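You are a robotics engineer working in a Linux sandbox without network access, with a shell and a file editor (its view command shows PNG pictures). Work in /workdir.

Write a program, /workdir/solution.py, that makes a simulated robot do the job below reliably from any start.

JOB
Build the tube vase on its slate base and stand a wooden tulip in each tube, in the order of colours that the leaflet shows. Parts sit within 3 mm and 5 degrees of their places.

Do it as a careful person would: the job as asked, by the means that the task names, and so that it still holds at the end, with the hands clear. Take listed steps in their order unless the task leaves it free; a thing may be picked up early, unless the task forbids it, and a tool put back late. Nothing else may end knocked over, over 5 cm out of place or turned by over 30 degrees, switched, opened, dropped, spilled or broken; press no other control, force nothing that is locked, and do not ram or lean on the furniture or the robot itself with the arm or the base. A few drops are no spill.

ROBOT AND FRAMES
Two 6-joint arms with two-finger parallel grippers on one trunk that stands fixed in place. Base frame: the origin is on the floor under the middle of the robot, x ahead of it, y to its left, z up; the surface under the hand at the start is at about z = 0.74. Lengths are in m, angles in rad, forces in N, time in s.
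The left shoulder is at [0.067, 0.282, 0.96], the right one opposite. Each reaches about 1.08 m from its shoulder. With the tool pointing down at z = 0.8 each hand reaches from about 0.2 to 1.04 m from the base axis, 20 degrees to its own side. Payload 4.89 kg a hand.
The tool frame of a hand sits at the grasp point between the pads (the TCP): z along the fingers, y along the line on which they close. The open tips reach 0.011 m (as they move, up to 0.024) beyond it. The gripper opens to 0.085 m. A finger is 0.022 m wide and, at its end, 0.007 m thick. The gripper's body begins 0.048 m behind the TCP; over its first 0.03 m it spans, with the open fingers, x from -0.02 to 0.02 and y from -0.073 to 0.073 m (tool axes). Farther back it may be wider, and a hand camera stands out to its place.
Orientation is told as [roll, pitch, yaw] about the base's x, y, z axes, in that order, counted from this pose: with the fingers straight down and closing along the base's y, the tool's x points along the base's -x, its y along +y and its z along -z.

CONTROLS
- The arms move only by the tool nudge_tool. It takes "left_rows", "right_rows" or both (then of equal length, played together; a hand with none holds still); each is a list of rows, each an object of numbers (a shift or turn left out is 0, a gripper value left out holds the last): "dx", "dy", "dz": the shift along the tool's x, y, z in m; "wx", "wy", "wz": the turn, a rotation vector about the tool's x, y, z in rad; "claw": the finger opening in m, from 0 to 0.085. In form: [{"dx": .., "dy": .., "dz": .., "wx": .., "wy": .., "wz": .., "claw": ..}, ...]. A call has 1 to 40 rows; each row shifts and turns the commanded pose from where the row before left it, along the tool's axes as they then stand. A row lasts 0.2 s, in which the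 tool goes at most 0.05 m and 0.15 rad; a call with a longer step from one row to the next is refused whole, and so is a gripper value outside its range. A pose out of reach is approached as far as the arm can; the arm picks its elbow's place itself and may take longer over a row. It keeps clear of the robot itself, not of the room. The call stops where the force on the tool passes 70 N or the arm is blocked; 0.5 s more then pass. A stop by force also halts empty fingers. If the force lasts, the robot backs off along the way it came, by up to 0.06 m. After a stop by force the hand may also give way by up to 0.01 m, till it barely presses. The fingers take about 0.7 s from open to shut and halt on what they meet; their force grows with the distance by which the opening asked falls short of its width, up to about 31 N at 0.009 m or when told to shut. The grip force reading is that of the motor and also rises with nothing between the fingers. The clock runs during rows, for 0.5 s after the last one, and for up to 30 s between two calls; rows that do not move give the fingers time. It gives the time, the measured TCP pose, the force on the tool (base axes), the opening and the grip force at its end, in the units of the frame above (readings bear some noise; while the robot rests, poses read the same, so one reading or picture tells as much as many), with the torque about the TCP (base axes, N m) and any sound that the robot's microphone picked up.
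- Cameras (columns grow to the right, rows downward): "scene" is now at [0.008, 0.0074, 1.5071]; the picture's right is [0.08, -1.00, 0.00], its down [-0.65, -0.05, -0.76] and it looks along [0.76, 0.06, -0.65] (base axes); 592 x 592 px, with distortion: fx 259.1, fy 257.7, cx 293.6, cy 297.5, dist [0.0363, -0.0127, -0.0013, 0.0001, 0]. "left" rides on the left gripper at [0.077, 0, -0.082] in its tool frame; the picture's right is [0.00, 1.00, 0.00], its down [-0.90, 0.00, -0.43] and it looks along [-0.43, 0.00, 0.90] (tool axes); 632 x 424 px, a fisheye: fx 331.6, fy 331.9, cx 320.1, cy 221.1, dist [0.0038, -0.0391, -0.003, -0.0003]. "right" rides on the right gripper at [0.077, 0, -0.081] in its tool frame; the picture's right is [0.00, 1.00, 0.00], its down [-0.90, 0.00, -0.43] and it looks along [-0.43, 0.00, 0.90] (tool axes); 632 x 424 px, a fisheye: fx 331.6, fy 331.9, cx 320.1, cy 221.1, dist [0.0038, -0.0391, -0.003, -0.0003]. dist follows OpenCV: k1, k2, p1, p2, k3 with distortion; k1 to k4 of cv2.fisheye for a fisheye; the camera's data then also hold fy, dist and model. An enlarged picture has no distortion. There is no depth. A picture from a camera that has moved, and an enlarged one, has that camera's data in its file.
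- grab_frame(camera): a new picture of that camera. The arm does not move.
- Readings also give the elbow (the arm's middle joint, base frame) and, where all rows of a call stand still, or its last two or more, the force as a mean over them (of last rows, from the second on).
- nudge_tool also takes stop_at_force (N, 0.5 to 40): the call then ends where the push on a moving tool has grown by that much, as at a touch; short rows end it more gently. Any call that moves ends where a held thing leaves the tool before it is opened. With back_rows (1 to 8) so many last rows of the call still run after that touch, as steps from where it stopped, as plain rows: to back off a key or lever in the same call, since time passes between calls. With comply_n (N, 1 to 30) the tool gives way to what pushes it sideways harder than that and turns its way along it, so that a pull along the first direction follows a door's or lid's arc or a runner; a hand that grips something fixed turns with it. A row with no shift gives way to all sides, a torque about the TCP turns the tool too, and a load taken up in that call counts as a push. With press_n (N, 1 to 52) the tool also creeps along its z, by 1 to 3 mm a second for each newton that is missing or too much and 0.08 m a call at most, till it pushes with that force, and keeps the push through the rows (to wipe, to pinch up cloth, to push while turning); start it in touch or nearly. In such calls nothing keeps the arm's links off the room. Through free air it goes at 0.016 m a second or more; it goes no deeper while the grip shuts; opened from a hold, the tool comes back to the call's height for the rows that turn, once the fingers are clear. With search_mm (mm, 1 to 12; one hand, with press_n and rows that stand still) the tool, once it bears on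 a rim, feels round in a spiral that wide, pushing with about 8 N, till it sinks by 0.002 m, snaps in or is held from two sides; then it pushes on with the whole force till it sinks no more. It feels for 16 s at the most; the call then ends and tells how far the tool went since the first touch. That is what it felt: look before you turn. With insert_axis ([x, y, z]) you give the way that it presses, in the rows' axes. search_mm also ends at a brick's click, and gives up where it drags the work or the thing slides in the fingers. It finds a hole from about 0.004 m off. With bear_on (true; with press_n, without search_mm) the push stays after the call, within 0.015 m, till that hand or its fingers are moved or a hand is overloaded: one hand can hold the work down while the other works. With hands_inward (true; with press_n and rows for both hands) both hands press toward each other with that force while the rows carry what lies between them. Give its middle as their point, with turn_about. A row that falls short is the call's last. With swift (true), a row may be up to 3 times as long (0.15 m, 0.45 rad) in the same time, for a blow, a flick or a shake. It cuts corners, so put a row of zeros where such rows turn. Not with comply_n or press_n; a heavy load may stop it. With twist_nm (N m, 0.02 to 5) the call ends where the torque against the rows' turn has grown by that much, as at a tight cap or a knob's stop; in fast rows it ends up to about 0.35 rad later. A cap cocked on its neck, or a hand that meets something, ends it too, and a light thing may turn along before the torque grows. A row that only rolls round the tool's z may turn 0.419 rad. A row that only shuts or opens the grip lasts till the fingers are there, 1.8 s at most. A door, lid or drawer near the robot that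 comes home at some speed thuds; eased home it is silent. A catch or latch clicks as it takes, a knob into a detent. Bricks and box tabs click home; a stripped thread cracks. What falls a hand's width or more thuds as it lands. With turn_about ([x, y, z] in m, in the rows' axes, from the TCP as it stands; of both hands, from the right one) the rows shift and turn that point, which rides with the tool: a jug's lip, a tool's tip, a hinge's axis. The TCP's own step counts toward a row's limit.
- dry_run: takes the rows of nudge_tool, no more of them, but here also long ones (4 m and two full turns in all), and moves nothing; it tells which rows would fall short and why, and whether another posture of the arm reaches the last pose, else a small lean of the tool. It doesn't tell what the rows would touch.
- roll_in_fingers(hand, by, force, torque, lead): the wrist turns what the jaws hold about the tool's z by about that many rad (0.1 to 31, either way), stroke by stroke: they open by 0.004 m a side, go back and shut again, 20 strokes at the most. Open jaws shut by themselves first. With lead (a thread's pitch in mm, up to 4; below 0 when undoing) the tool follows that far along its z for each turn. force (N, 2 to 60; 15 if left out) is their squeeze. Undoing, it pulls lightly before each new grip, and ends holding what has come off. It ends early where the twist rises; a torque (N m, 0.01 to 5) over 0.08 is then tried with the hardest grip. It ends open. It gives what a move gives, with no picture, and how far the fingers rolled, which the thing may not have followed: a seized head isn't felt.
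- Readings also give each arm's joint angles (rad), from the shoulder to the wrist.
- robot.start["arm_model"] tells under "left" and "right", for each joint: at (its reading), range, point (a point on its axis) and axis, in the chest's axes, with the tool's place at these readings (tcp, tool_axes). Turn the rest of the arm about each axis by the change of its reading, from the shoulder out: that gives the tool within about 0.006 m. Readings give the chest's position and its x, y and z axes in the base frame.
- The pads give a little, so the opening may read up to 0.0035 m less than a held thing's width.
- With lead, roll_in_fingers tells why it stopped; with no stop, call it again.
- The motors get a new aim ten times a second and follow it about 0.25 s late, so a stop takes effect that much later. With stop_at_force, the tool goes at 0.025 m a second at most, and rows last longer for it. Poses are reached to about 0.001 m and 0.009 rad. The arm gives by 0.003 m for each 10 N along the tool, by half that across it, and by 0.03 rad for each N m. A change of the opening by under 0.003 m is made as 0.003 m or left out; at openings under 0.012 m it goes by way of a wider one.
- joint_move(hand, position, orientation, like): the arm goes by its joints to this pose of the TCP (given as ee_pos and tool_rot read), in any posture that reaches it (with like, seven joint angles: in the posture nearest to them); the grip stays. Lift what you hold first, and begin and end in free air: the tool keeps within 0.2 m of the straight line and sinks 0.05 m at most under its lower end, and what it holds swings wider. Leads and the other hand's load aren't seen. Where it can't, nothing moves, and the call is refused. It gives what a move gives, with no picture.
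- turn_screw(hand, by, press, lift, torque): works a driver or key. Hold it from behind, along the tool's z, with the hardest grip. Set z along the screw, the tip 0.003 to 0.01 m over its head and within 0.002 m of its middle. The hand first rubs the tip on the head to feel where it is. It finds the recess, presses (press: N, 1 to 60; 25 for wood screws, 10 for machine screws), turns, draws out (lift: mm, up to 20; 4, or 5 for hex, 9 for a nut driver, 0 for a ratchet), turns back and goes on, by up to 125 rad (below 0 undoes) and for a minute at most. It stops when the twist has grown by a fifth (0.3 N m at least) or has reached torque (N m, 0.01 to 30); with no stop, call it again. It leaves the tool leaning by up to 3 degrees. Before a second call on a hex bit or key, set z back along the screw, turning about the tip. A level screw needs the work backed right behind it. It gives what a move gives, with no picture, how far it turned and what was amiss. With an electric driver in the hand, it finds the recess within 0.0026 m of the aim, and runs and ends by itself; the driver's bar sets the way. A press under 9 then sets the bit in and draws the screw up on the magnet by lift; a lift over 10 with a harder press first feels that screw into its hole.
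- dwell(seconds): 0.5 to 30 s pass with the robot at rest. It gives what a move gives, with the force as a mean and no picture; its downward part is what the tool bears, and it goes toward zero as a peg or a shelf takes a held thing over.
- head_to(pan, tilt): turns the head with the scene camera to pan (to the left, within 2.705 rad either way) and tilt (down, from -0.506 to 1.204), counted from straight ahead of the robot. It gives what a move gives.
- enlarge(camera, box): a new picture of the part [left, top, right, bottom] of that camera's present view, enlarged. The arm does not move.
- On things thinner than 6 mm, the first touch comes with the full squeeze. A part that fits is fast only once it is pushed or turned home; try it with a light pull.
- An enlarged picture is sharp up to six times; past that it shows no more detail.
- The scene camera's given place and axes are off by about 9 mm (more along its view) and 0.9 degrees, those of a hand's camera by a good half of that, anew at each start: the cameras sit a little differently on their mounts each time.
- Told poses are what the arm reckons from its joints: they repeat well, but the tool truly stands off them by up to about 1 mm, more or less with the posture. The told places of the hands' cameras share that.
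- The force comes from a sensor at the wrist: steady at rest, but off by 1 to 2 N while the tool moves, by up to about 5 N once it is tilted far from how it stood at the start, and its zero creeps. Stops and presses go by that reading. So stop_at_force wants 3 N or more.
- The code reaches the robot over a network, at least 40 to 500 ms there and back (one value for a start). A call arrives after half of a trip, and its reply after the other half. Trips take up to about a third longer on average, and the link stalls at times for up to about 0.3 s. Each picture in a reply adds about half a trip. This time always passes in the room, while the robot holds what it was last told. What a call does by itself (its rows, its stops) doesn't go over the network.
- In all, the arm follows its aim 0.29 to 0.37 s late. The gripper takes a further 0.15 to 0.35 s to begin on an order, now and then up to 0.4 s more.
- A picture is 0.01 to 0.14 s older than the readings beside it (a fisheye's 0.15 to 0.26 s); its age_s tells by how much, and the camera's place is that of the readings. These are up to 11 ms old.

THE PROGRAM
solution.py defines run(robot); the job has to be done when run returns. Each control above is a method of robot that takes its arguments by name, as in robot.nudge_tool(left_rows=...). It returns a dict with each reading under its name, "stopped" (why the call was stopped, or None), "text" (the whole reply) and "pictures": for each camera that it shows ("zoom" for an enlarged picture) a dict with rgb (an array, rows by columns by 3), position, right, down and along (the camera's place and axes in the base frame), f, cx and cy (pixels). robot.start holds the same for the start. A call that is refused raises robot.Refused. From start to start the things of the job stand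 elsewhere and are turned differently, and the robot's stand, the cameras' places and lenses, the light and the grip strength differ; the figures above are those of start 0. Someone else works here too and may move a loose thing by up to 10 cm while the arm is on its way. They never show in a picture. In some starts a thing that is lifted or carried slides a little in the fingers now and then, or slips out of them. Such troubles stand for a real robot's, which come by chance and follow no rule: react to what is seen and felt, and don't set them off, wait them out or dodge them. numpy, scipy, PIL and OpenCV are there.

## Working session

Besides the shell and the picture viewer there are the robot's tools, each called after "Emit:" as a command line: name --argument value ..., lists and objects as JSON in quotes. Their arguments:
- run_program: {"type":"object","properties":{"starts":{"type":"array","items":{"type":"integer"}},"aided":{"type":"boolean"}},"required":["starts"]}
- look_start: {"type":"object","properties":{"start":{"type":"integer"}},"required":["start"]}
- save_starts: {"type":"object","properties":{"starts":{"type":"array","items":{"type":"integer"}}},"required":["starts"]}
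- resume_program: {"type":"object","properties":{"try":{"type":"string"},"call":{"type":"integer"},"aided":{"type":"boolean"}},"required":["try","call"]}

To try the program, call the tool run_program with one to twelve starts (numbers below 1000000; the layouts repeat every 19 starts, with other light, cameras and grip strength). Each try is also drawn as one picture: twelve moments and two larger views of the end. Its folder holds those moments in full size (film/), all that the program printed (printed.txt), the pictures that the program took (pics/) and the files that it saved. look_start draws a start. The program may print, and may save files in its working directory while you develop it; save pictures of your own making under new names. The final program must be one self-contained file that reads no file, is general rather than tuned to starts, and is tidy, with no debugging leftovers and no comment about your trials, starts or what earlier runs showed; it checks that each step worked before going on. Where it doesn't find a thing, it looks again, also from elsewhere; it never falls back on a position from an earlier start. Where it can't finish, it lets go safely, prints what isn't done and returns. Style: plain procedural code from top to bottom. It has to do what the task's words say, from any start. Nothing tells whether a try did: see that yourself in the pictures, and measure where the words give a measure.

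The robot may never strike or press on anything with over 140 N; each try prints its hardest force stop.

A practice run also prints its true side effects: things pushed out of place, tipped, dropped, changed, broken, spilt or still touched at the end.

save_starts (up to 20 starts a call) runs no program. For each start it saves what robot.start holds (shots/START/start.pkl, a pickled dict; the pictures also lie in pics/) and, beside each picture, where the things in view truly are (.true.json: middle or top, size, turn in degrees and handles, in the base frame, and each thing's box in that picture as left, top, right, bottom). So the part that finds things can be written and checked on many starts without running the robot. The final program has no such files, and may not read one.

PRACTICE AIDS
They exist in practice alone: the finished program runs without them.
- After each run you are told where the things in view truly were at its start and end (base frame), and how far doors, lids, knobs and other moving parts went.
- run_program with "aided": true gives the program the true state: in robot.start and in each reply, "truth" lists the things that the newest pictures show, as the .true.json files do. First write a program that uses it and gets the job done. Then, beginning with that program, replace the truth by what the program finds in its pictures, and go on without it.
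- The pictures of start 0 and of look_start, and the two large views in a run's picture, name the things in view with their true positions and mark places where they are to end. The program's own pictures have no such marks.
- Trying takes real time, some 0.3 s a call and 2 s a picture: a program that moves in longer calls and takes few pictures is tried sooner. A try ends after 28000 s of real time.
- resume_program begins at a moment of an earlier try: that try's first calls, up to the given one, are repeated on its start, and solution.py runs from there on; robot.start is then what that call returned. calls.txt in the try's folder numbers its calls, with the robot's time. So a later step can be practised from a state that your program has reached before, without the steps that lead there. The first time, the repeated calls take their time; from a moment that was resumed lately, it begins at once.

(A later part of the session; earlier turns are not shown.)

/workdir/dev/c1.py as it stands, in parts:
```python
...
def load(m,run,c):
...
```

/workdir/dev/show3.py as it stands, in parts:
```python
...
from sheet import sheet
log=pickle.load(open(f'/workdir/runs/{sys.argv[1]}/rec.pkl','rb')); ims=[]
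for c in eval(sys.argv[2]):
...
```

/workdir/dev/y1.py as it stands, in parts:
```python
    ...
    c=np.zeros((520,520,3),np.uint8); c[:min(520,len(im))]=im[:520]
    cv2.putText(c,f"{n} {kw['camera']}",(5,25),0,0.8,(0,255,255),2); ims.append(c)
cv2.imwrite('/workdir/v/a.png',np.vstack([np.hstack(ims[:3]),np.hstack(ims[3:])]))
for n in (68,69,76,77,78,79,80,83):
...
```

Emit:
run_program --starts '[129,130,131,132,133,134,135,136,137,138]' --aided true

```text
start 129: the program ran to its end; ended at 1047 s after 713 calls; force stops 0; side effects: none; picture: runs/037_start129/film.png
truly, at the start (base frame, m): slate base middle [0.772, 0.116, 0.752], turned -91.0 degrees; oak upright middle [0.699, -0.187, 0.822], turned -88.0 degrees; oak upright middle [0.702, -0.267, 0.822], turned -88.0 degrees; wide rail middle [0.572, 0.098, 0.746], turned -83.0 degrees; narrow rail middle [0.678, 0.092, 0.746], turned -93.0 degrees; glass tube middle [1.009, 0.031, 0.809], turned -107.0 degrees; wooden tulip middle [0.723, 0.414, 0.77], turned -90.0 degrees; glass tube middle [0.951, -0.268, 0.809], turned 119.0 degrees; wooden tulip middle [0.723, 0.314, 0.77], turned -90.0 degrees; glass tube middle [0.888, -0.106, 0.809], turned 72.0 degrees; wooden tulip middle [0.723, 0.514, 0.77], turned -90.0 degrees; glass tube middle [0.542, -0.088, 0.809], turned 87.0 degrees; wooden tulip middle [0.723, 0.364, 0.77], turned -90.0 degrees; glass tube middle [0.569, -0.145, 0.809], turned 48.0 degrees; wooden tulip middle [0.723, 0.464, 0.77], turned -90.0 degrees; tulip rest middle [0.72, 0.415, 0.756], turned -90.0 degrees
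truly, at the end (base frame, m): slate base middle [0.772, 0.116, 0.752], turned -91.0 degrees; oak upright middle [0.774, 0.25, 0.814], turned -91.0 degrees; oak upright middle [0.77, -0.018, 0.814], turned -91.0 degrees; wide rail middle [0.772, 0.116, 0.806], turned -91.0 degrees; narrow rail middle [0.772, 0.116, 0.866], turned -91.0 degrees; glass tube middle [0.77, 0.019, 0.827], turned -78.0 degrees; wooden tulip middle [0.769, 0.212, 0.886], turned -108.0 degrees; glass tube middle [0.774, 0.212, 0.827], turned 163.0 degrees; wooden tulip middle [0.769, 0.165, 0.886], turned -62.0 degrees; glass tube middle [0.773, 0.164, 0.827], turned 116.0 degrees; wooden tulip middle [0.774, 0.119, 0.886], turned -124.0 degrees; glass tube middle [0.771, 0.116, 0.827], turned 146.0 degrees; wooden tulip middle [0.771, 0.072, 0.886], turned -105.0 degrees; glass tube middle [0.771, 0.068, 0.827], turned 123.0 degrees; wooden tulip middle [0.772, 0.022, 0.886], turned -88.0 degrees; dipping dish middle [0.67, -0.504, 0.756], turned 180.0 degrees
Trouble: the left hand has no free way to [0.682 0.117 0.947].
The vase is built and the tulips stand in the leaflet's order.

start 130: the program ran to its end; ended at 1166 s after 717 calls; force stops 0; side effects: none; picture: runs/037_start130/film.png
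truly, at the start (base frame, m): slate base middle [0.792, 0.005, 0.752], turned -91.0 degrees; oak upright middle [0.733, -0.255, 0.822], turned -90.0 degrees; oak upright middle [0.733, -0.335, 0.822], turned -90.0 degrees; wide rail middle [0.576, -0.001, 0.746], turned -76.0 degrees; narrow rail middle [0.68, -0.022, 0.746], turned -90.0 degrees; glass tube middle [0.899, -0.402, 0.809], turned -46.0 degrees; wooden tulip middle [0.706, 0.312, 0.77], turned -89.0 degrees; glass tube middle [0.976, -0.16, 0.809], turned -11.0 degrees; wooden tulip middle [0.708, 0.212, 0.77], turned -89.0 degrees; glass tube middle [0.901, -0.13, 0.809], turned -79.0 degrees; wooden tulip middle [0.705, 0.412, 0.77], turned -89.0 degrees; glass tube middle [0.657, -0.336, 0.809], turned -128.0 degrees; wooden tulip middle [0.707, 0.262, 0.77], turned -89.0 degrees; glass tube middle [0.639, -0.211, 0.809], turned 116.0 degrees; wooden tulip middle [0.706, 0.362, 0.77], turned -89.0 degrees; tulip rest middle [0.704, 0.313, 0.756], turned -89.0 degrees
truly, at the end (base frame, m): slate base middle [0.792, 0.005, 0.752], turned -91.0 degrees; oak upright middle [0.794, 0.139, 0.814], turned -91.0 degrees; oak upright middle [0.79, -0.129, 0.814], turned -91.0 degrees; wide rail middle [0.793, 0.005, 0.806], turned -91.0 degrees; narrow rail middle [0.793, 0.005, 0.866], turned -91.0 degrees; glass tube middle [0.793, 0.053, 0.827], turned 13.0 degrees; wooden tulip middle [0.795, 0.104, 0.886], turned -106.0 degrees; glass tube middle [0.794, 0.101, 0.827], turned 33.0 degrees; wooden tulip middle [0.793, 0.057, 0.886], turned -92.0 degrees; glass tube middle [0.792, -0.043, 0.827], turned -65.0 degrees; wooden tulip middle [0.795, 0.008, 0.886], turned -128.0 degrees; glass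 tube middle [0.791, -0.091, 0.827], turned -53.0 degrees; wooden tulip middle [0.791, -0.039, 0.886], turned -105.0 degrees; glass tube middle [0.792, 0.005, 0.827], turned 160.0 degrees; wooden tulip middle [0.791, -0.087, 0.887], turned -77.0 degrees; dipping dish middle [0.676, -0.516, 0.756], turned 180.0 degrees
Trouble: the vase no longer stands as it did.
The vase is built and the tulips stand in the leaflet's order.

start 131: the program ran to its end; ended at 1193 s after 702 calls; force stops 0; side effects: none; picture: runs/037_start131/film.png
truly, at the start (base frame, m): slate base middle [0.774, 0.098, 0.752], turned -92.0 degrees; oak upright middle [0.733, -0.155, 0.822], turned -90.0 degrees; oak upright middle [0.733, -0.235, 0.822], turned -90.0 degrees; wide rail middle [0.56, 0.07, 0.746], turned -88.0 degrees; narrow rail middle [0.656, 0.097, 0.746], turned -91.0 degrees; glass tube middle [0.645, -0.163, 0.809], turned 159.0 degrees; wooden tulip middle [0.689, 0.419, 0.77], turned -87.0 degrees; glass tube middle [0.918, -0.272, 0.809], turned 4.0 degrees; wooden tulip middle [0.695, 0.32, 0.77], turned -87.0 degrees; glass tube middle [1.005, -0.08, 0.809], turned 133.0 degrees; wooden tulip middle [0.684, 0.519, 0.77], turned -87.0 degrees; glass tube middle [0.656, -0.113, 0.809], turned -57.0 degrees; wooden tulip middle [0.692, 0.369, 0.77], turned -87.0 degrees; glass tube middle [0.627, -0.226, 0.809], turned -151.0 degrees; wooden tulip middle [0.687, 0.469, 0.77], turned -87.0 degrees; tube block middle [0.765, -0.215, 0.756], turned -90.0 degrees
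truly, at the end (base frame, m): slate base middle [0.774, 0.098, 0.752], turned -92.0 degrees; oak upright middle [0.78, 0.232, 0.814], turned -92.0 degrees; oak upright middle [0.768, -0.036, 0.814], turned -93.0 degrees; wide rail middle [0.775, 0.099, 0.806], turned -92.0 degrees; narrow rail middle [0.775, 0.099, 0.866], turned -92.0 degrees; glass tube middle [0.772, 0.051, 0.827], turned 174.0 degrees; wooden tulip middle [0.775, 0.189, 0.886], turned -109.0 degrees; glass tube middle [0.776, 0.147, 0.827], turned 62.0 degrees; wooden tulip middle [0.772, 0.146, 0.886], turned -74.0 degrees; glass tube middle [0.778, 0.194, 0.827], turned -169.0 degrees; wooden tulip middle [0.77, 0.097, 0.886], turned -125.0 degrees; glass tube middle [0.771, 0.003, 0.827], turned -30.0 degrees; wooden tulip middle [0.776, 0.053, 0.886], turned -104.0 degrees; glass tube middle [0.775, 0.099, 0.827], turned -93.0 degrees; wooden tulip middle [0.769, 0.007, 0.886], turned -94.0 degrees; dipping dish middle [0.67, -0.504, 0.756], turned 180.0 degrees
Trouble: the tulip 2 does not lie in the fingers as it should.
The vase is built and the tulips stand in the leaflet's order.

start 132: the program ran to its end; ended at 1081 s after 770 calls; force stops 0; side effects: none; picture: runs/037_start132/film.png
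truly, at the start (base frame, m): slate base middle [0.784, 0.016, 0.752], turned -89.0 degrees; oak upright middle [0.733, -0.255, 0.822], turned -90.0 degrees; oak upright middle [0.733, -0.335, 0.822], turned -90.0 degrees; wide rail middle [0.568, -0.074, 0.746], turned -85.0 degrees; narrow rail middle [0.668, -0.02, 0.746], turned -95.0 degrees; glass tube middle [0.936, -0.12, 0.809], turned -147.0 degrees; wooden tulip middle [0.718, 0.323, 0.77], turned -91.0 degrees; glass tube middle [0.739, -0.464, 0.809], turned 4.0 degrees; wooden tulip middle [0.716, 0.223, 0.77], turned -91.0 degrees; glass tube middle [0.934, -0.295, 0.809], turned -109.0 degrees; wooden tulip middle [0.721, 0.423, 0.77], turned -91.0 degrees; glass tube middle [0.882, -0.114, 0.809], turned -136.0 degrees; wooden tulip middle [0.717, 0.273, 0.77], turned -91.0 degrees; glass tube middle [0.858, -0.217, 0.809], turned 84.0 degrees; wooden tulip middle [0.72, 0.373, 0.77], turned -91.0 degrees; tulip rest middle [0.716, 0.324, 0.756], turned -91.0 degrees
truly, at the end (base frame, m): slate base middle [0.784, 0.016, 0.752], turned -89.0 degrees; oak upright middle [0.786, -0.118, 0.814], turned -89.0 degrees; oak upright middle [0.781, 0.15, 0.814], turned -89.0 degrees; wide rail middle [0.784, 0.017, 0.806], turned -89.0 degrees; narrow rail middle [0.784, 0.017, 0.866], turned -89.0 degrees; glass tube middle [0.786, -0.079, 0.827], turned -116.0 degrees; wooden tulip middle [0.781, 0.107, 0.886], turned -78.0 degrees; glass tube middle [0.782, 0.065, 0.827], turned 62.0 degrees; wooden tulip middle [0.779, 0.067, 0.886], turned -67.0 degrees; glass tube middle [0.783, 0.017, 0.827], turned -63.0 degrees; wooden tulip middle [0.788, 0.014, 0.886], turned -38.0 degrees; glass tube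 middle [0.785, -0.031, 0.827], turned -105.0 degrees; wooden tulip middle [0.788, -0.029, 0.886], turned -102.0 degrees; glass tube middle [0.781, 0.112, 0.827], turned 130.0 degrees; wooden tulip middle [0.787, -0.076, 0.886], turned -100.0 degrees; dipping dish middle [0.676, -0.516, 0.756], turned 180.0 degrees
Trouble: the tulip 3 does not lie in the fingers as it should.
Trouble: the tulip 5 does not lie in the fingers as it should.
The vase is built and the tulips stand in the leaflet's order.

start 133: the program ran to its end; ended at 1262 s after 711 calls; force stops 0; side effects: none; picture: runs/037_start133/film.png
truly, at the start (base frame, m): slate base middle [0.812, -0.001, 0.752], turned -85.0 degrees; oak upright middle [0.733, -0.255, 0.822], turned -90.0 degrees; oak upright middle [0.733, -0.335, 0.822], turned -90.0 degrees; wide rail middle [0.582, -0.011, 0.746], turned -79.0 degrees; narrow rail middle [0.69, -0.01, 0.746], turned -91.0 degrees; glass tube middle [0.928, -0.416, 0.809], turned 147.0 degrees; wooden tulip middle [0.706, 0.317, 0.77], turned -89.0 degrees; glass tube middle [0.567, -0.292, 0.809], turned -15.0 degrees; wooden tulip middle [0.708, 0.217, 0.77], turned -89.0 degrees; glass tube middle [0.964, -0.171, 0.809], turned 4.0 degrees; wooden tulip middle [0.704, 0.417, 0.77], turned -89.0 degrees; glass tube middle [1.011, -0.11, 0.809], turned 21.0 degrees; wooden tulip middle [0.707, 0.267, 0.77], turned -89.0 degrees; glass tube middle [0.909, -0.313, 0.809], turned 136.0 degrees; wooden tulip middle [0.705, 0.367, 0.77], turned -89.0 degrees; tulip rest middle [0.704, 0.318, 0.756], turned -89.0 degrees
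truly, at the end (base frame, m): slate base middle [0.812, -0.001, 0.752], turned -85.0 degrees; oak upright middle [0.824, -0.135, 0.814], turned -85.0 degrees; oak upright middle [0.799, 0.132, 0.814], turned -85.0 degrees; wide rail middle [0.812, -0.001, 0.806], turned -85.0 degrees; narrow rail middle [0.812, -0.001, 0.866], turned -85.0 degrees; glass tube middle [0.803, 0.095, 0.827], turned -147.0 degrees; wooden tulip middle [0.805, 0.098, 0.886], turned -115.0 degrees; glass tube middle [0.82, -0.096, 0.827], turned 95.0 degrees; wooden tulip middle [0.808, 0.051, 0.886], turned -85.0 degrees; glass tube middle [0.807, 0.047, 0.827], turned 54.0 degrees; wooden tulip middle [0.815, 0.002, 0.887], turned -123.0 degrees; glass tube middle [0.816, -0.048, 0.827], turned 65.0 degrees; wooden tulip middle [0.814, -0.045, 0.886], turned -103.0 degrees; glass tube middle [0.811, -0.001, 0.827], turned -159.0 degrees; wooden tulip middle [0.82, -0.092, 0.886], turned -84.0 degrees; dipping dish middle [0.676, -0.516, 0.756], turned 180.0 degrees
Trouble: the right hand was stopped: stopped in row 5 (right hand): the held thing left the tool; the commanded pose is now the measured one.
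The vase is built and the tulips stand in the leaflet's order.

start 134: the program ran to its end; ended at 1082 s after 632 calls; force stops 0; side effects: none; picture: runs/037_start134/film.png
truly, at the start (base frame, m): slate base middle [0.806, -0.016, 0.752], turned -99.0 degrees; oak upright middle [0.733, -0.255, 0.822], turned -90.0 degrees; oak upright middle [0.733, -0.335, 0.822], turned -90.0 degrees; wide rail middle [0.579, 0.0, 0.746], turned -88.0 degrees; narrow rail middle [0.655, -0.006, 0.746], turned -89.0 degrees; glass tube middle [0.953, -0.1, 0.809], turned -40.0 degrees; wooden tulip middle [0.747, 0.308, 0.77], turned -94.0 degrees; glass tube middle [0.61, -0.234, 0.809], turned -118.0 degrees; wooden tulip middle [0.739, 0.208, 0.77], turned -94.0 degrees; glass tube middle [0.94, -0.399, 0.809], turned -97.0 degrees; wooden tulip middle [0.754, 0.407, 0.77], turned -94.0 degrees; glass tube middle [0.569, -0.285, 0.809], turned -63.0 degrees; wooden tulip middle [0.743, 0.258, 0.77], turned -94.0 degrees; glass tube middle [0.878, -0.364, 0.809], turned -58.0 degrees; wooden tulip middle [0.75, 0.358, 0.77], turned -94.0 degrees; tulip rest middle [0.744, 0.309, 0.756], turned -94.0 degrees
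truly, at the end (base frame, m): slate base middle [0.806, -0.016, 0.752], turned -99.0 degrees; oak upright middle [0.785, -0.148, 0.814], turned -99.0 degrees; oak upright middle [0.827, 0.116, 0.814], turned -99.0 degrees; wide rail middle [0.806, -0.015, 0.806], turned -99.0 degrees; narrow rail middle [0.806, -0.015, 0.866], turned -99.0 degrees; glass tube middle [0.791, -0.11, 0.827], turned -19.0 degrees; wooden tulip middle [0.825, 0.082, 0.886], turned -119.0 degrees; glass tube middle [0.806, -0.015, 0.827], turned -127.0 degrees; wooden tulip middle [0.815, 0.035, 0.886], turned -102.0 degrees; glass tube middle [0.822, 0.079, 0.827], turned -45.0 degrees; wooden tulip middle [0.81, -0.014, 0.886], turned -142.0 degrees; glass tube middle [0.798, -0.063, 0.827], turned 33.0 degrees; wooden tulip middle [0.8, -0.06, 0.886], turned -117.0 degrees; glass tube middle [0.814, 0.032, 0.827], turned -7.0 degrees; wooden tulip middle [0.792, -0.107, 0.886], turned -99.0 degrees; dipping dish middle [0.676, -0.516, 0.756], turned 180.0 degrees
The vase is built and the tulips stand in the leaflet's order.

start 135: the program ran to its end; ended at 1142 s after 644 calls; force stops 0; side effects: none; picture: runs/037_start135/film.png
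truly, at the start (base frame, m): slate base middle [0.773, 0.011, 0.752], turned -92.0 degrees; oak upright middle [0.723, -0.248, 0.822], turned -87.0 degrees; oak upright middle [0.726, -0.328, 0.822], turned -87.0 degrees; wide rail middle [0.567, -0.069, 0.746], turned -80.0 degrees; narrow rail middle [0.668, -0.002, 0.746], turned -89.0 degrees; glass tube middle [0.653, -0.309, 0.809], turned -15.0 degrees; wooden tulip middle [0.723, 0.316, 0.77], turned -89.0 degrees; glass tube middle [0.925, -0.05, 0.809], turned 76.0 degrees; wooden tulip middle [0.725, 0.216, 0.77], turned -89.0 degrees; glass tube middle [0.835, -0.194, 0.809], turned -58.0 degrees; wooden tulip middle [0.722, 0.416, 0.77], turned -89.0 degrees; glass tube middle [0.582, -0.278, 0.809], turned 120.0 degrees; wooden tulip middle [0.724, 0.266, 0.77], turned -89.0 degrees; glass tube middle [0.879, -0.247, 0.809], turned -127.0 degrees; wooden tulip middle [0.723, 0.366, 0.77], turned -89.0 degrees; tulip rest middle [0.721, 0.317, 0.756], turned -89.0 degrees
truly, at the end (base frame, m): slate base middle [0.773, 0.011, 0.752], turned -92.0 degrees; oak upright middle [0.769, -0.123, 0.814], turned -92.0 degrees; oak upright middle [0.778, 0.145, 0.814], turned -92.0 degrees; wide rail middle [0.774, 0.012, 0.806], turned -92.0 degrees; narrow rail middle [0.774, 0.012, 0.866], turned -92.0 degrees; glass tube middle [0.773, 0.012, 0.827], turned 58.0 degrees; wooden tulip middle [0.776, 0.102, 0.886], turned -109.0 degrees; glass tube middle [0.771, -0.084, 0.827], turned 119.0 degrees; wooden tulip middle [0.776, 0.061, 0.886], turned -66.0 degrees; glass tube middle [0.777, 0.107, 0.827], turned -9.0 degrees; wooden tulip middle [0.776, 0.015, 0.886], turned -137.0 degrees; glass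 tube middle [0.772, -0.036, 0.827], turned 104.0 degrees; wooden tulip middle [0.772, -0.032, 0.886], turned -107.0 degrees; glass tube middle [0.776, 0.059, 0.827], turned -83.0 degrees; wooden tulip middle [0.766, -0.084, 0.886], turned -94.0 degrees; dipping dish middle [0.676, -0.516, 0.756], turned 180.0 degrees
The vase is built and the tulips stand in the leaflet's order.

start 136: the program ran to its end; ended at 1552 s after 1270 calls; force stops 0; side effects: none; picture: runs/037_start136/film.png
truly, at the start (base frame, m): slate base middle [0.788, -0.017, 0.752], turned -85.0 degrees; oak upright middle [0.728, -0.266, 0.822], turned -91.0 degrees; oak upright middle [0.726, -0.346, 0.822], turned -91.0 degrees; wide rail middle [0.558, -0.104, 0.746], turned 92.0 degrees; narrow rail middle [0.681, -0.034, 0.746], turned -88.0 degrees; glass tube middle [0.933, -0.082, 0.809], turned -27.0 degrees; wooden tulip middle [0.72, 0.306, 0.77], turned -87.0 degrees; glass tube middle [0.903, -0.285, 0.809], turned -123.0 degrees; wooden tulip middle [0.726, 0.206, 0.77], turned -87.0 degrees; glass tube middle [0.633, -0.253, 0.809], turned -132.0 degrees; wooden tulip middle [0.715, 0.406, 0.77], turned -87.0 degrees; glass tube middle [0.613, -0.306, 0.809], turned 97.0 degrees; wooden tulip middle [0.723, 0.256, 0.77], turned -87.0 degrees; glass tube middle [0.893, -0.438, 0.809], turned -54.0 degrees; wooden tulip middle [0.717, 0.356, 0.77], turned -87.0 degrees; tulip rest middle [0.718, 0.307, 0.756], turned -87.0 degrees
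truly, at the end (base frame, m): slate base middle [0.788, -0.017, 0.752], turned -85.0 degrees; oak upright middle [0.8, -0.15, 0.814], turned -85.0 degrees; oak upright middle [0.776, 0.116, 0.814], turned -85.0 degrees; wide rail middle [0.788, -0.016, 0.806], turned 95.0 degrees; narrow rail middle [0.788, -0.016, 0.866], turned -85.0 degrees; glass tube middle [0.791, -0.064, 0.827], turned 23.0 degrees; wooden tulip middle [0.72, 0.306, 0.77], turned -87.0 degrees; glass tube middle [0.784, 0.031, 0.827], turned -73.0 degrees; wooden tulip middle [0.726, 0.206, 0.77], turned -87.0 degrees; glass tube middle [0.542, -0.021, 0.752], turned 31.0 degrees; wooden tulip middle [0.715, 0.406, 0.77], turned -87.0 degrees; glass tube middle [0.787, -0.017, 0.827], turned 177.0 degrees; wooden tulip middle [0.723, 0.256, 0.77], turned -87.0 degrees; glass tube middle [0.779, 0.079, 0.827], turned 8.0 degrees; wooden tulip middle [0.717, 0.356, 0.77], turned -87.0 degrees; dipping dish middle [0.676, -0.516, 0.756], turned 180.0 degrees
Trouble: the right hand was stopped: stopped in row 5 (right hand): the held thing left the tool; the commanded pose is now the measured one.
Trouble: the tube 5 is no longer where it was.
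Trouble: the tube 5 is no longer where it was.
Trouble: the tube 5 is no longer where it was.
Trouble: the tube 5 is no longer where it was.
Trouble: the tube 5 is no longer where it was.
Trouble: the tube 5 is no longer where it was.
Trouble: the tube 5 is no longer where it was.
Trouble: the tube 5 is no longer where it was.
Trouble: the tube 5 is no longer where it was.
Trouble: the tube 5 is no longer where it was.
Trouble: the tube 5 is no longer where it was.
Trouble: the tube 5 is no longer where it was.
Trouble: the tube 5 is no longer where it was.
Trouble: the tube 5 is no longer where it was.
Trouble: the tube 5 is no longer where it was.
Trouble: the tube 5 is no longer where it was.
Trouble: the tube 5 is no longer where it was.
Trouble: the tube 5 is no longer where it was.
Trouble: the tube 5 is no longer where it was.
Trouble: the tube 5 is no longer where it was.
Trouble: the tube 5 is no longer where it was.
Not done: the fifth tube from the left, the first tulip from the right, the second tulip from the right, the third tulip from the right, the fourth tulip from the right, the fifth tulip from the right.

start 137: the program ran to its end; ended at 1292 s after 633 calls; force stops 0; side effects: none; picture: runs/037_start137/film.png
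truly, at the start (base frame, m): slate base middle [0.78, -0.021, 0.752], turned -87.0 degrees; oak upright middle [0.733, -0.255, 0.822], turned -90.0 degrees; oak upright middle [0.733, -0.335, 0.822], turned -90.0 degrees; wide rail middle [0.591, -0.052, 0.746], turned -93.0 degrees; narrow rail middle [0.674, -0.01, 0.746], turned -93.0 degrees; glass tube middle [0.916, -0.39, 0.809], turned 63.0 degrees; wooden tulip middle [0.733, 0.298, 0.77], turned -92.0 degrees; glass tube middle [0.944, -0.28, 0.809], turned -22.0 degrees; wooden tulip middle [0.729, 0.198, 0.77], turned -92.0 degrees; glass tube middle [0.958, -0.074, 0.809], turned 165.0 degrees; wooden tulip middle [0.737, 0.398, 0.77], turned -92.0 degrees; glass tube middle [0.658, -0.352, 0.809], turned -38.0 degrees; wooden tulip middle [0.731, 0.248, 0.77], turned -92.0 degrees; glass tube middle [0.648, -0.276, 0.809], turned -6.0 degrees; wooden tulip middle [0.735, 0.348, 0.77], turned -92.0 degrees; tulip rest middle [0.731, 0.299, 0.756], turned -92.0 degrees
truly, at the end (base frame, m): slate base middle [0.78, -0.021, 0.752], turned -87.0 degrees; oak upright middle [0.786, -0.155, 0.814], turned -87.0 degrees; oak upright middle [0.773, 0.113, 0.814], turned -87.0 degrees; wide rail middle [0.779, -0.02, 0.806], turned -87.0 degrees; narrow rail middle [0.779, -0.02, 0.866], turned -87.0 degrees; glass tube middle [0.775, 0.076, 0.827], turned 125.0 degrees; wooden tulip middle [0.778, 0.079, 0.886], turned -118.0 degrees; glass tube middle [0.777, 0.027, 0.827], turned 27.0 degrees; wooden tulip middle [0.774, 0.023, 0.886], turned -76.0 degrees; glass tube middle [0.784, -0.116, 0.827], turned -162.0 degrees; wooden tulip middle [0.783, -0.018, 0.886], turned -129.0 degrees; glass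 tube middle [0.779, -0.02, 0.827], turned 39.0 degrees; wooden tulip middle [0.783, -0.065, 0.886], turned -105.0 degrees; glass tube middle [0.781, -0.068, 0.827], turned 42.0 degrees; wooden tulip middle [0.782, -0.112, 0.886], turned -87.0 degrees; dipping dish middle [0.676, -0.516, 0.756], turned 180.0 degrees
The vase is built and the tulips stand in the leaflet's order.

start 138: the program ran to its end; ended at 1126 s after 768 calls; force stops 0; side effects: none; picture: runs/037_start138/film.png
truly, at the start (base frame, m): slate base middle [0.793, -0.002, 0.752], turned -80.0 degrees; oak upright middle [0.733, -0.255, 0.822], turned -90.0 degrees; oak upright middle [0.733, -0.335, 0.822], turned -90.0 degrees; wide rail middle [0.594, -0.252, 0.746], turned 94.0 degrees; narrow rail middle [0.68, -0.01, 0.746], turned -91.0 degrees; glass tube middle [0.788, -0.456, 0.809], turned 48.0 degrees; wooden tulip middle [0.732, 0.308, 0.77], turned -91.0 degrees; glass tube middle [0.664, -0.407, 0.809], turned -105.0 degrees; wooden tulip middle [0.73, 0.208, 0.77], turned -91.0 degrees; glass tube middle [0.677, -0.303, 0.809], turned -87.0 degrees; wooden tulip middle [0.734, 0.408, 0.77], turned -91.0 degrees; glass tube middle [0.937, -0.354, 0.809], turned 26.0 degrees; wooden tulip middle [0.731, 0.258, 0.77], turned -91.0 degrees; glass tube middle [0.964, -0.294, 0.809], turned 97.0 degrees; wooden tulip middle [0.733, 0.358, 0.77], turned -91.0 degrees; tulip rest middle [0.73, 0.309, 0.756], turned -91.0 degrees
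truly, at the end (base frame, m): slate base middle [0.793, -0.002, 0.752], turned -80.0 degrees; oak upright middle [0.816, -0.134, 0.814], turned -80.0 degrees; oak upright middle [0.77, 0.13, 0.814], turned -80.0 degrees; wide rail middle [0.793, -0.002, 0.806], turned 100.0 degrees; narrow rail middle [0.793, -0.002, 0.866], turned -80.0 degrees; glass tube middle [0.801, -0.048, 0.827], turned 88.0 degrees; wooden tulip middle [0.774, 0.089, 0.886], turned -111.0 degrees; glass tube middle [0.81, -0.096, 0.827], turned -19.0 degrees; wooden tulip middle [0.787, 0.05, 0.886], turned -55.0 degrees; glass tube middle [0.777, 0.093, 0.827], turned -98.0 degrees; wooden tulip middle [0.794, 0.002, 0.886], turned -115.0 degrees; glass tube middle [0.785, 0.046, 0.827], turned 81.0 degrees; wooden tulip middle [0.797, -0.048, 0.886], turned -94.0 degrees; glass tube middle [0.793, -0.001, 0.827], turned 160.0 degrees; wooden tulip middle [0.812, -0.092, 0.886], turned -95.0 degrees; dipping dish middle [0.676, -0.516, 0.756], turned 180.0 degrees
Trouble: the right hand was stopped: stopped in row 5 (right hand): the held thing left the tool; the commanded pose is now the measured one.
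Trouble: the fingers are 0 mm apart, and the tulip 3 is 7 mm across.
Trouble: the left hand has no free way to [0.44 0.29 1.24].
The vase is built and the tulips stand in the leaflet's order.
```

```bash
cd /workdir; n=$(grep -n "left the tool" runs/037_start136/log.txt | head -1 | cut -d: -f1); sed -n "$((n-12)),$((n+75))p" runs/037_start136/log.txt | cut -c1-230
```

```text
#311    there tube 0.003937 [0.02 0.1 0.16 0.58] [86 44 90 18]
#316 spot tube 5 [0.1057 -0.1093 0.0269 -0.0099 0.0024 0] E(0.6 1.8 -0.3 tilt 0)
#316    there tube 0.04749 [0.07 0.12 0.17 0.54] [86 44 90 19]
#321 down [-0.0145 -0.3808 -0.4311] False
#322 gap 0.024 26.1 [-1.4 -1.2 0.1]
#326 hold tube 5 [-1.249 -0.0035 -18.75 -4.034 -4.577 -0.0635] [0.2322 0.4556] E(0.4 1.8 19.9 tilt 1) E(0.2 0.8 1.1 tilt 1)
#326    there tube 0.1114 [0.16 0.15 0.14 0.75] [258 132 126 59]
#326 place 0.008266 ([0.3995 -0.5669 0] 0.6075)
#327 watch 0.9759 [0.7474 0.1553 0.9992] ([-0.7833 -0.6216 0] -5.895e-17)
#330   side [-0.543 -0.1604 -0.6873] 0.6619
#330 hold tube 5 [-0.3036 0.7339 -0.2018 -1.23 -0.1988 -0.0053] [0.2882 0.2506] E(0.5 0.0 1.4 tilt 1) E(-0.1 0.4 1.2 tilt 1)
#330    there tube 0.05913 [0.17 0.09 0.08 0.67] [172 88 149 39]
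   #331 t=569 stopped in row 5 (right hand): the held thing left the tool; the commanded pose is now the measured one
#331 TROUBLE the right hand was stopped: stopped in row 5 (right hand): the held thing left the tool; the commanded pose is now the measured one
   #332 t=571 heard: thud
#339 spot slate [-0.2519 0.1961 0.3636 -0.0363 0.0197 0.8706] E(-0.4 1.1 0.1 tilt 0)
#339    there vase 0.2347 [0.28 0.31 0.29 0] [1046 1939 1058 0]
#342 seated tube 3 [0.0243 -0.1718 0.2682] 0.4376 E(-0.2 1.1 0.3 tilt 0)
#342    there tube 0.1545 [0.28 0.2 0.17 0.52] [18 52 258 60]
#345 seated tube 2 [-0.2018 0.2379 0.383] 0.3006 E(0.4 1.1 0.4 tilt 0)
#345    there tube 0.1357 [0.3 0.2 0.16 0.61] [18 52 258 60]
#348 seated tube 5 [-0.0479 -0.0901 -6.876] 0.1699 E(3.5 -46.8 -6.8 tilt 0)
#351 seated tube 5 [0.4254 -0.3623 -7.046] 0.1233 E(8.1 -94.9 -7.0 tilt 0)
#354 seated tube 5 [1.836 -1.28 -1.571] 0.1695 E(-135.3 -30.5 16.5 tilt 0)
#354    there tube -0.1703 [0.06 -0.01 0.02 -0.03] [10 41 224 60]
#357 spot tube 1 [0.3581 0.09 0.046 -0.0017 0.0045 -0] E(-0.2 1.0 -0.3 tilt 0)
#357    there tube 0.08928 [0.11 0.16 0.18 0.83] [61 119 270 60]
#360 spot tube 4 [0.1822 -0.3451 0.0763 -0.0237 -0.0124 -0] E(-0.6 1.0 -0.3 tilt 0)
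#360    there tube 0.1081 [0.17 0.14 0.17 0.66] [258 132 270 60]
#363 spot tulip 1 [-0.7335 -0.5174 -0.0188 -0.0001 0.0011 -6.615] E(-0.5 1.5 -2.1 tilt 90)
#363    there tulip 0.07122 [0.12 0.13 0.24 0.98] [114 176 120 168]
#366 spot tulip 2 [-1.234 -0.0321 -0.0382 -0 -0.005 -5.637] E(1.4 2.5 -2.2 tilt 90)
#366    there tulip 0.1473 [0.17 0.21 0.21 0.98] [114 204 120 187]
#369 spot tulip 3 [-1.435 0.0501 -0.073 -0 -0.0037 -1.544] E(0.3 2.6 -1.8 tilt 90)
#369    there tulip 0.09674 [0.16 0.16 0.22 0.98] [114 214 120 193]
#372 spot tulip 4 [0.4788 -0.0878 -0.0591 -0.0001 -0.0175 -3.853] E(1.4 2.3 -2.6 tilt 90)
#372    there tulip 0.08368 [0.12 0.14 0.25 0.97] [114 194 120 181]
#375 spot tulip 5 [-0.3248 -0.2034 -0.0467 0 -0.0033 -13.44] E(-0.2 1.8 -1.7 tilt 90)
#375    there tulip 0.06659 [0.12 0.13 0.16 0.98] [114 186 120 175]
#380 leads tube ((0.19 E(117.0 1.4 -28.1 tilt 0)) (0.16 E(132.9 6.6 -42.2 tilt 0)) (0.13 E(-24.5 -66.9 -39.3 tilt 0)) (0.07 E(-22.0 -0.0 -70.0 tilt 0)) (0.07 E(9.1 -34.2 106.3 tilt 0)) (0.06 E(-117.8 56.7 26.7 tilt 0)) (0.06 E(-47
#387 ends [[0.1021 0.2338] [0.1168 0.1199]]
#387 examined tube [0.8999 0.0786 0.7974] [0.2453 0.9483 -0.2015] 0.04998 E(120.9 -0.4 -29.6 tilt 0)
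#394 ends [[0.1416 0.2405] [0.1685 0.1398]]
#394 examined tube [0.9104 0.0829 0.7855] [0.2128 0.962 -0.1709] 0.06508 E(131.4 3.9 -41.5 tilt 0)
#399 leads tube ((0.19 E(133.7 5.5 -42.6 tilt 0)) (0.18 E(138.7 4.6 -48.4 tilt 0)) (0.13 E(-44.7 -101.6 -16.4 tilt 0)) (0.1 E(-8.9 -67.8 -57.4 tilt 0)) (0.09 E(-12.0 -67.0 -53.8 tilt 0)) (0.06 E(-117.9 56.7 26.9 tilt 0)) (0.06 E(-
#406 ends [[0.1279 0.2421] [0.1806 0.14]]
#406 examined tube [0.9108 0.083 0.7867] [0.2112 0.9627 -0.1692] 0.06823 E(131.8 4.0 -40.3 tilt 0)
#413 ends [[0.1096 0.082] [0.0883 0.143]]
#413 examined tube [0.743 -0.0637 0.8142] [-0.0101 -0.9999 -0.0103] 0.07893 E(-41.0 -94.7 -12.8 tilt 0)
#418 leads tube ((0.39 E(0.1 -0.4 0.1 tilt 90)) (0.39 E(0.2 -0.4 0.1 tilt 90)) (0.32 E(-15.1 -162.1 -8.8 tilt 90)) (0.31 E(-15.2 -151.1 -8.3 tilt 90)) (0.29 E(-15.5 132.0 -7.2 tilt 90)) (0.28 E(-16.7 -111.9 -5.8 tilt 90)) (0.25 E(
#425 ends [[0.2766 0.3149] [0.2444 0.2543]]
#425 examined tube [0.542 -0.0208 0.7519] [0.5183 -0.8552 -0.0002] 0.2517 E(-0.0 0.2 -0.1 tilt 90)
#425    there tube 0.05145 [0.15 0.17 0.28 0.19] [344 176 360 80]
#425 snapshot
#425 plan 0.5155 (tube 4 right) ([-0.35 -0.6062 0] -0.5236)
#427 spot tube 4 [1.168 0.2088 -0.0134 -0.0036 -0.0132 -0] E(0.6 1.2 -0.3 tilt 0)
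#427    there tube 0.09131 [0.12 0.13 0.14 0.94] [86 44 90 18]
#432 spot tube 4 [0.1997 -0.4631 0.0414 0.0089 0.0062 0] E(0.8 0.8 -0.2 tilt 0)
#432    there tube 0.09659 [0.12 0.15 0.12 0.94] [86 44 90 19]
#437 down [-0.2099 0.4578 0.1834] False
#438 gap 0.024 25.7 [-0.8 -1.6 2.5]
#442 hold tube 4 [-0.3094 0.1019 1.63 -3.299 6.214 -0.0076] [0.305 0.2652] E(1.0 0.4 -0.3 tilt 1) E(0.3 0.7 1.3 tilt 1)
#442    there tube 0.07643 [0.15 0.15 0.1 0.38] [172 88 75 60]
#442 place 0.5113 ([0.5461 -0.4556 0] 0.8705)
#443 astray 0.003347 0.01262
#443 watch 1.37 [0.6628 0.1868 1.037] ([-0.5646 -0.8253 0] 6.227e-18)
#446   side [-0.9023 1.28 -0.2354] 0.8256
#446 hold tube 4 [0.1648 -0.0072 0.5317 -2.167 -8.778 -0.0227] [0.3246 0.2823] E(-0.9 -0.6 0.9 tilt 1) E(-0.3 -0.2 1.5 tilt 1)
#446    there tube 0.02739 [0.19 0.06 0.1 0.84] [172 88 99 40]
#449 vase [0.5012 0.2062 -0.0401 -0.027 -0.0205 -0.4084] E(0.1 1.3 0.0 tilt 0)
#449    there vase 0.112 [0.16 0.3 0.21 0] [268 842 607 0]
#451   side [-1.293 1.007 -0.3317] 0.8468
#451 hold tube 4 [0.0545 0.1434 -0.372 -1.9 -1.198 0.0022] [0.3329 0.2895] E(-0.1 0.8 1.3 tilt 1) E(-0.0 0.9 1.0 tilt 1)
#451    there tube 0.04726 [0.18 0.12 0.07 0.7] [172 88 102 40]
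   #457 t=794 stopped in row 11 (right hand): force
#457 lowered [1.025 1.854] [2.212 0.3317 0.8789] [-0.7 -2.4 1.2] True
#459   side [-1.278 1.803 -0.3458] 0.8391
#459 hold tube 4 [0.121 0.2455 -0.1002 0.271 24.66 0.0014] [0.377 0.3313] E(1.2 1.2 1.4 tilt 1) E(0.1 0.3 1.3 tilt 1)
#459    there tube 0.1144 [0.31 0.17 0.13 0.35] [3 33 94 40]
#459 misfit 1.094 0.2976 0.0239
#464 seated tube 4 [-0.2777 -0.6863 -0.2369] 0.2904 E(0.7 0.9 -0.2 tilt 0)
#464    there tube 0.1452 [0.23 0.18 0.18 0.45] [7 44 258 58]
#464 snapshot
#464 plan 0.5966 (tube 1 right) ([-0 -0.5 0] 4.222e-07)
#467 spot tube 1 [0.7406 0.4106 -0.0001 -0.0018 -0.0069 -0] E(0.6 1.4 -0.3 tilt 0)
#467    there tube 0.09036 [0.11 0.17 0.18 0.76] [86 44 90 15]
#472 spot tube 1 [0.1658 -0.0351 0.0234 0.0022 0.0058 0] E(0.7 1.4 -0.3 tilt 0)
#472    there tube 0.09828 [0.12 0.16 0.12 0.84] [86 44 90 18]
```

```bash
cd /workdir; n=$(grep -n "no longer where" runs/037_start136/log.txt | head -1 | cut -d: -f1); sed -n "$((n-6)),$((n+34))p" runs/037_start136/log.txt | cut -c1-230; cat src/55_finders.py | sed -n 1,70p
```

```text
#504 seated tube 1 [-0.8255 -0.6866 -0.2181] 0.2516 E(0.5 0.2 -0.1 tilt 0)
#504    there tube 0.1309 [0.18 0.17 0.19 0.43] [8 43 258 55]
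#504 snapshot
#504 plan 1.072 (tube 5 right) ([0.5738 0.3478 0] -1.026)
#507 spot tube 5 [0.5316 0.6734 0.0019 0 -0.0016 1.183] E(0.9 0.1 -0.1 tilt 90)
#507    there tube -0.24 [0.12 0.14 0.2 -0.1] [86 44 90 20]
#507 TROUBLE the tube 5 is no longer where it was
#513 spot slate [-1.034 -0.5319 0.1844 0.025 -0.0153 0.7337] E(-0.9 0.8 0.3 tilt 0)
#513    there vase 0.2327 [0.29 0.27 0.3 0] [1048 1939 1029 0]
#516 seated tube 1 [0.2328 -0.2656 0.5027] 0.2562 E(0.4 0.1 0.8 tilt 0)
#516    there tube 0.1554 [0.33 0.19 0.18 0.54] [17 51 258 60]
#519 seated tube 4 [-0.1561 -0.1696 0.0814] 0.248 E(0.1 0.9 0.4 tilt 0)
#519    there tube 0.1712 [0.31 0.21 0.19 0.53] [18 53 258 60]
#522 seated tube 3 [0.6296 -0.0481 -0.1716] 0.202 E(-0.2 0.8 0.1 tilt 0)
#522    there tube 0.135 [0.28 0.21 0.15 0.55] [13 52 258 60]
#525 seated tube 2 [0.495 0.0819 0.667] 0.1055 E(0.4 0.7 1.0 tilt 0)
#525    there tube 0.1356 [0.28 0.18 0.16 0.58] [18 52 257 60]
#528 spot tube 5 [0.3361 0.1811 -0.01 0 0.0073 1.078] E(0.3 0.0 -0.1 tilt 90)
#528    there tube 0.09534 [0.18 0.13 0.24 0.37] [258 132 270 60]
#531 spot tulip 1 [0.1784 -0.0313 0.0343 -0.0002 -0.002 1.495] E(-0.3 1.5 -2.0 tilt 90)
#531    there tulip 0.07929 [0.11 0.14 0.22 0.98] [114 178 120 169]
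#534 spot tulip 2 [-0.3084 -0.0164 -0.032 -0 0.0041 5.779] E(1.1 2.6 -2.2 tilt 90)
#534    there tulip 0.159 [0.15 0.22 0.21 0.97] [114 205 120 188]
#537 spot tulip 3 [-0.2798 -0.2879 -0.0416 0 0.0047 1.831] E(-0.0 2.4 -1.8 tilt 90)
#537    there tulip 0.1105 [0.17 0.17 0.22 0.98] [114 214 120 194]
#540 spot tulip 4 [-0.3142 0.1305 -0.0078 -0.0001 -0.0009 4.822] E(1.1 2.5 -2.6 tilt 90)
#540    there tulip 0.09261 [0.1 0.15 0.24 0.9] [114 196 120 181]
#543 spot tulip 5 [0.0927 -0.2915 -0.0112 0.0001 0.0029 4.559] E(-0.1 1.6 -1.7 tilt 90)
#543    there tulip 0.06645 [0.09 0.13 0.18 0.98] [114 187 120 175]
#543 snapshot
#543 plan 1.243 (tube 5 left) ([0.3171 0.1927 0] -1.025)
#545 spot tube 5 [0.8879 -0.0413 -0.0063 -0 0.0001 -1.993] E(0.7 -0.8 -0.1 tilt 90)
#545    there tube -0.2404 [0.09 0.16 0.21 -0.1] [86 44 90 20]
#545 TROUBLE the tube 5 is no longer where it was
#551 spot slate [-0.0146 0.1616 0.0615 0.0109 -0.0193 -0.2585] E(-0.9 1.0 0.4 tilt 0)
#551    there vase 0.2341 [0.29 0.27 0.3 0] [1045 1939 1025 0]
#554 seated tube 1 [0.2133 -0.3228 0.3219] 0.3264 E(0.5 0.3 0.7 tilt 0)
#554    there tube 0.1544 [0.31 0.19 0.17 0.54] [18 51 258 60]
#557 seated tube 4 [-0.0549 -0.2007 -0.0713] 0.2923 E(0.3 1.1 0.3 tilt 0)
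#557    there tube 0.1679 [0.27 0.21 0.19 0.53] [13 53 258 60]
#560 seated tube 3 [0.7606 -0.1868 -0.1008] 0.2629 E(-0.1 1.0 0.3 tilt 0)
# ---------------------------------------------------------------------------------------------
# Finding the tubes, the uprights, the tulips and the order of the colours
# ---------------------------------------------------------------------------------------------

STANDING = np.array([0.01, 0.01, 0.0004, 0.002, 0.002, 0.1])
LYING = np.array([0.002, 0.01, 0.001, 0.0, 0.003, 0.1])


def patch(middle, depth, width, height):
    """The corners of a box that stands on `middle` and reaches this far ahead, aside and up."""
    return np.array([np.add(middle, (x, y, z)) for x in (-depth, depth) for y in (-width, width) for z in (0, height)])


def glassiness(picture, poses, known):
    """For tubes in these poses: how much greener they are than their ground, and how much of them is in view."""
    tint = np.log((picture["image"][..., 1] + 12) / (picture["image"][..., 0] + 12))
    free = np.ones_like(tint)
    for pose in known:
        outline = to_pixels(picture, apply(pose, SHAPES["tube"]["edges"][:, :3] * (1.15, 1.15, 1)))
        cv2.fillConvexPoly(free, cv2.convexHull(np.clip(outline, -9999, 9999).astype(np.int32)), 0)
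    axis = poses[:, None, :3, 3] + np.linspace(0.008, TUBE_LENGTH - 0.008, 10)[:, None] * poses[:, None, :3, 2]
    aside = np.cross(unit(axis - camera_pose(picture)[:3, 3]), poses[:, None, :3, 2])
    values = [sample(tint, to_pixels(picture, axis + offset * unit(aside))) for offset in (-0.018, -0.006, 0.006, 0.018)]
    contrast = np.minimum(values[1] - values[0], values[2] - values[3]) + 0.5 * (values[1] + values[2] - values[0] - values[3])
    pixels = to_pixels(picture, axis)
    seen = in_view(picture, pixels, 20) * sample(free, pixels) * np.minimum(1, (aside ** 2).sum(axis=2) / 0.35)
    return (np.clip(contrast / 0.2, -0.5, 1) * (np.abs(contrast) < 1) * seen).mean(axis=1), seen.mean(axis=1)


def close_ups(kind, pose, cameras, margin=0.015):
    return [photograph(camera, corners_of(kind, pose, margin)) for camera in cameras]


def find_tubes(pictures, middle, radius, count, known=()):
    """Up to `count` poses of tubes that stand on the table round a place, other than the known ones."""
    offsets = np.arange(-radius, radius, 0.004)
    feet = np.array([shift(middle[0] + x, middle[1] + y, state["table"]) for x in offsets for y in offsets])
    found, cover, cameras = [], all_but(), sorted({picture["camera"] for picture in pictures})
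    for _ in range(count + 4):
        scores, shares = np.sum([glassiness(picture, feet, [*known, *found]) for picture in pictures], axis=0)
        scores /= shares + 0.3
        guess, score = feet[scores.argmax()], scores.max()
        if score < 0.3 or len(found) == count:
            break
        closer = close_ups("tube", guess, cameras, 0.025)
        pose = search(closer, "tube", guess, guess, (0.016, 0.016, 0, 0, 0, 0), 0.001, cover)
        pose, share, _ = refine(closer, "tube", pose, pose, STANDING * (1, 1, 1, 1, 1, 0), cover)
        log('tube', pose[:2, 3], score, share)
        if share > 0.5 and all(apart(pose, other) > 0.024 for other in [*known, *found]):
            found.append(shift(*pose[:2, 3], state["table"]))
        feet = feet[(scores > min(0.1, np.median(scores))) & (np.linalg.norm(feet[:, :3, 3] - guess[:3, 3], axis=1) > 0.02)]
    return found


def find_upright(pictures, name, guess, reach):
    """The pose of a standing upright near the guess, or None."""
    cover = all_but(name)
    pose = search(pictures, "upright", guess, guess, (reach, reach, 0, 0, 0, 0.1), 0.001, cover)
    pose, share, _ = refine(pictures, "upright", pose, pose, np.array([0.01, 0.01, 0.001, 0.01, 0.005, 0.05]), cover)
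    log('upright', pose[:3, 3], twist_of(pose)[3:], share)
    return pose if share > 0.6 else None


def hue_of(colour):
    """A colour as a point in the colour wheel, with the camera's flattening of bright tones undone."""
    hue, saturation, _ = cv2.cvtColor(np.float32([[colour / (262 - colour)]]), cv2.COLOR_RGB2HSV)[0, 0]
    return saturation * np.array([np.cos(np.radians(hue)), np.sin(np.radians(hue))])


def flower_colour(pictures, pose):
```

```bash
cd /workdir; cat > dev/shots.py <<'E'
# shots.py RUN n n n ... : montage of the recorded pictures of these calls -> v/a.png
import pickle, cv2, numpy as np, sys
rec=pickle.load(open(f'/workdir/runs/{sys.argv[1]}/rec.pkl','rb'))
ims=[]; S=480
for n in map(int,sys.argv[2:]):
    name,kw,r=rec[n]
    im=cv2.imdecode(r['pictures']['zoom']['rgb'],1)[...,::-1].copy()
    k=S/max(im.shape[:2]); im=cv2.resize(im,None,fx=k,fy=k,interpolation=cv2.INTER_AREA)[:S,:S]
    c=np.zeros((S,S,3),np.uint8); c[:im.shape[0],:im.shape[1]]=im
    cv2.putText(c,f"{n} {kw['camera']}",(5,25),0,0.8,(0,255,255),2); ims.append(c)
while len(ims)%3: ims.append(ims[0]*0)
cv2.imwrite('/workdir/v/a.png',np.vstack([np.hstack(ims[i:i+3]) for i in range(0,len(ims),3)]))
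E
python dev/shots.py 037_start136 507 526 545; grep -h -A1 " spot tube" runs/*/log.txt | grep "there tube" | awk '{print $4}' | sort -n | awk '{a[NR]=$1} END{print NR, a[1],a[int(NR*0.01)],a[int(NR*0.02)],a[int(NR*0.03)],a[int(NR*0.05)],a[int(NR*.1)],a[int(NR*.5)]}'; grep -B1 -A1 "there tube -" runs/03[7]*/log.txt runs/02[23]*/log.txt | grep -v "136" | cut -c1-200 | head -40
```

```text
423 -0.6043 -0.5429 -0.3699 -0.2923 -0.1456 0.04232 0.1082
runs/037_start133/log.txt-#370 seated tube 1 [0.4756 1.769 -0.8103] 0.3867 E(4.9 -45.6 -1.5 tilt 0)
runs/037_start133/log.txt:#370    there tube -0.2102 [-0.04 0.03 0.02 -0.07] [18 58 234 60]
runs/037_start133/log.txt-#373 seated tube 1 [0.6339 1.21 -1.701] 0.4702 E(10.1 -93.3 -2.4 tilt 0)
runs/037_start133/log.txt:#373    there tube -0.09001 [-0 -0.02 0.03 0.05] [14 46 172 60]
runs/037_start133/log.txt-#376 spot tube 5 [-0.0321 -0.0199 0.0533 -0.0142 -0.0245 0] E(0.3 0.8 -0.6 tilt 0)
--
--
--
--
--
--
--
--
--
--
--
--
--
--
--
--
--
--
--
--
--
--
--
runs/037_start138/log.txt-#332 seated tube 4 [0.5406 -0.0449 -2.217] 0.4803 E(17.6 -92.6 -2.4 tilt 0)
runs/037_start138/log.txt:#332    there tube -0.2335 [0.03 0.01 0.02 -0.09] [17 49 258 60]
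runs/037_start138/log.txt-#335 seated tube 4 [0.0929 0.4631 -2.59] 0.4374 E(24.4 -139.8 -2.8 tilt 0)
runs/037_start138/log.txt:#335    there tube -0.1307 [0.07 0.02 0.04 0.01] [15 53 188 60]
runs/037_start138/log.txt-#338 spot tube 2 [-0.0947 0.0523 0.1209 -0.0238 -0.0282 0] E(1.0 2.1 -0.1 tilt 0)
--
runs/022_start105/log.txt-#292 seated tube 1 [0.1788 1.028 0.3529] 0.1534 E(-7.2 -93.9 0.6 tilt 0)
runs/022_start105/log.txt:#292    there tube -0.1352 [0.03 0.04 0.03 0] [17 52 258 60]
runs/022_start105/log.txt-#295 seated tube 1 [0.2124 0.4406 -5.693] 0.0857 E(-100.9 29.5 12.6 tilt 0)
runs/022_start105/log.txt-#298 seated tube 1 [-1.32 0.0542 -2.375] 0.3653 E(-107.0 -18.0 15.9 tilt 0)
runs/022_start105/log.txt:#298    there tube -0.1578 [-0 0.03 0.02 -0.02] [18 46 201 60]
runs/022_start105/log.txt-#301 spot tube 2 [0.1041 0.4626 -0.0231 -0.0068 -0.0037 0] E(3.5 1.9 0.2 tilt 0)
```

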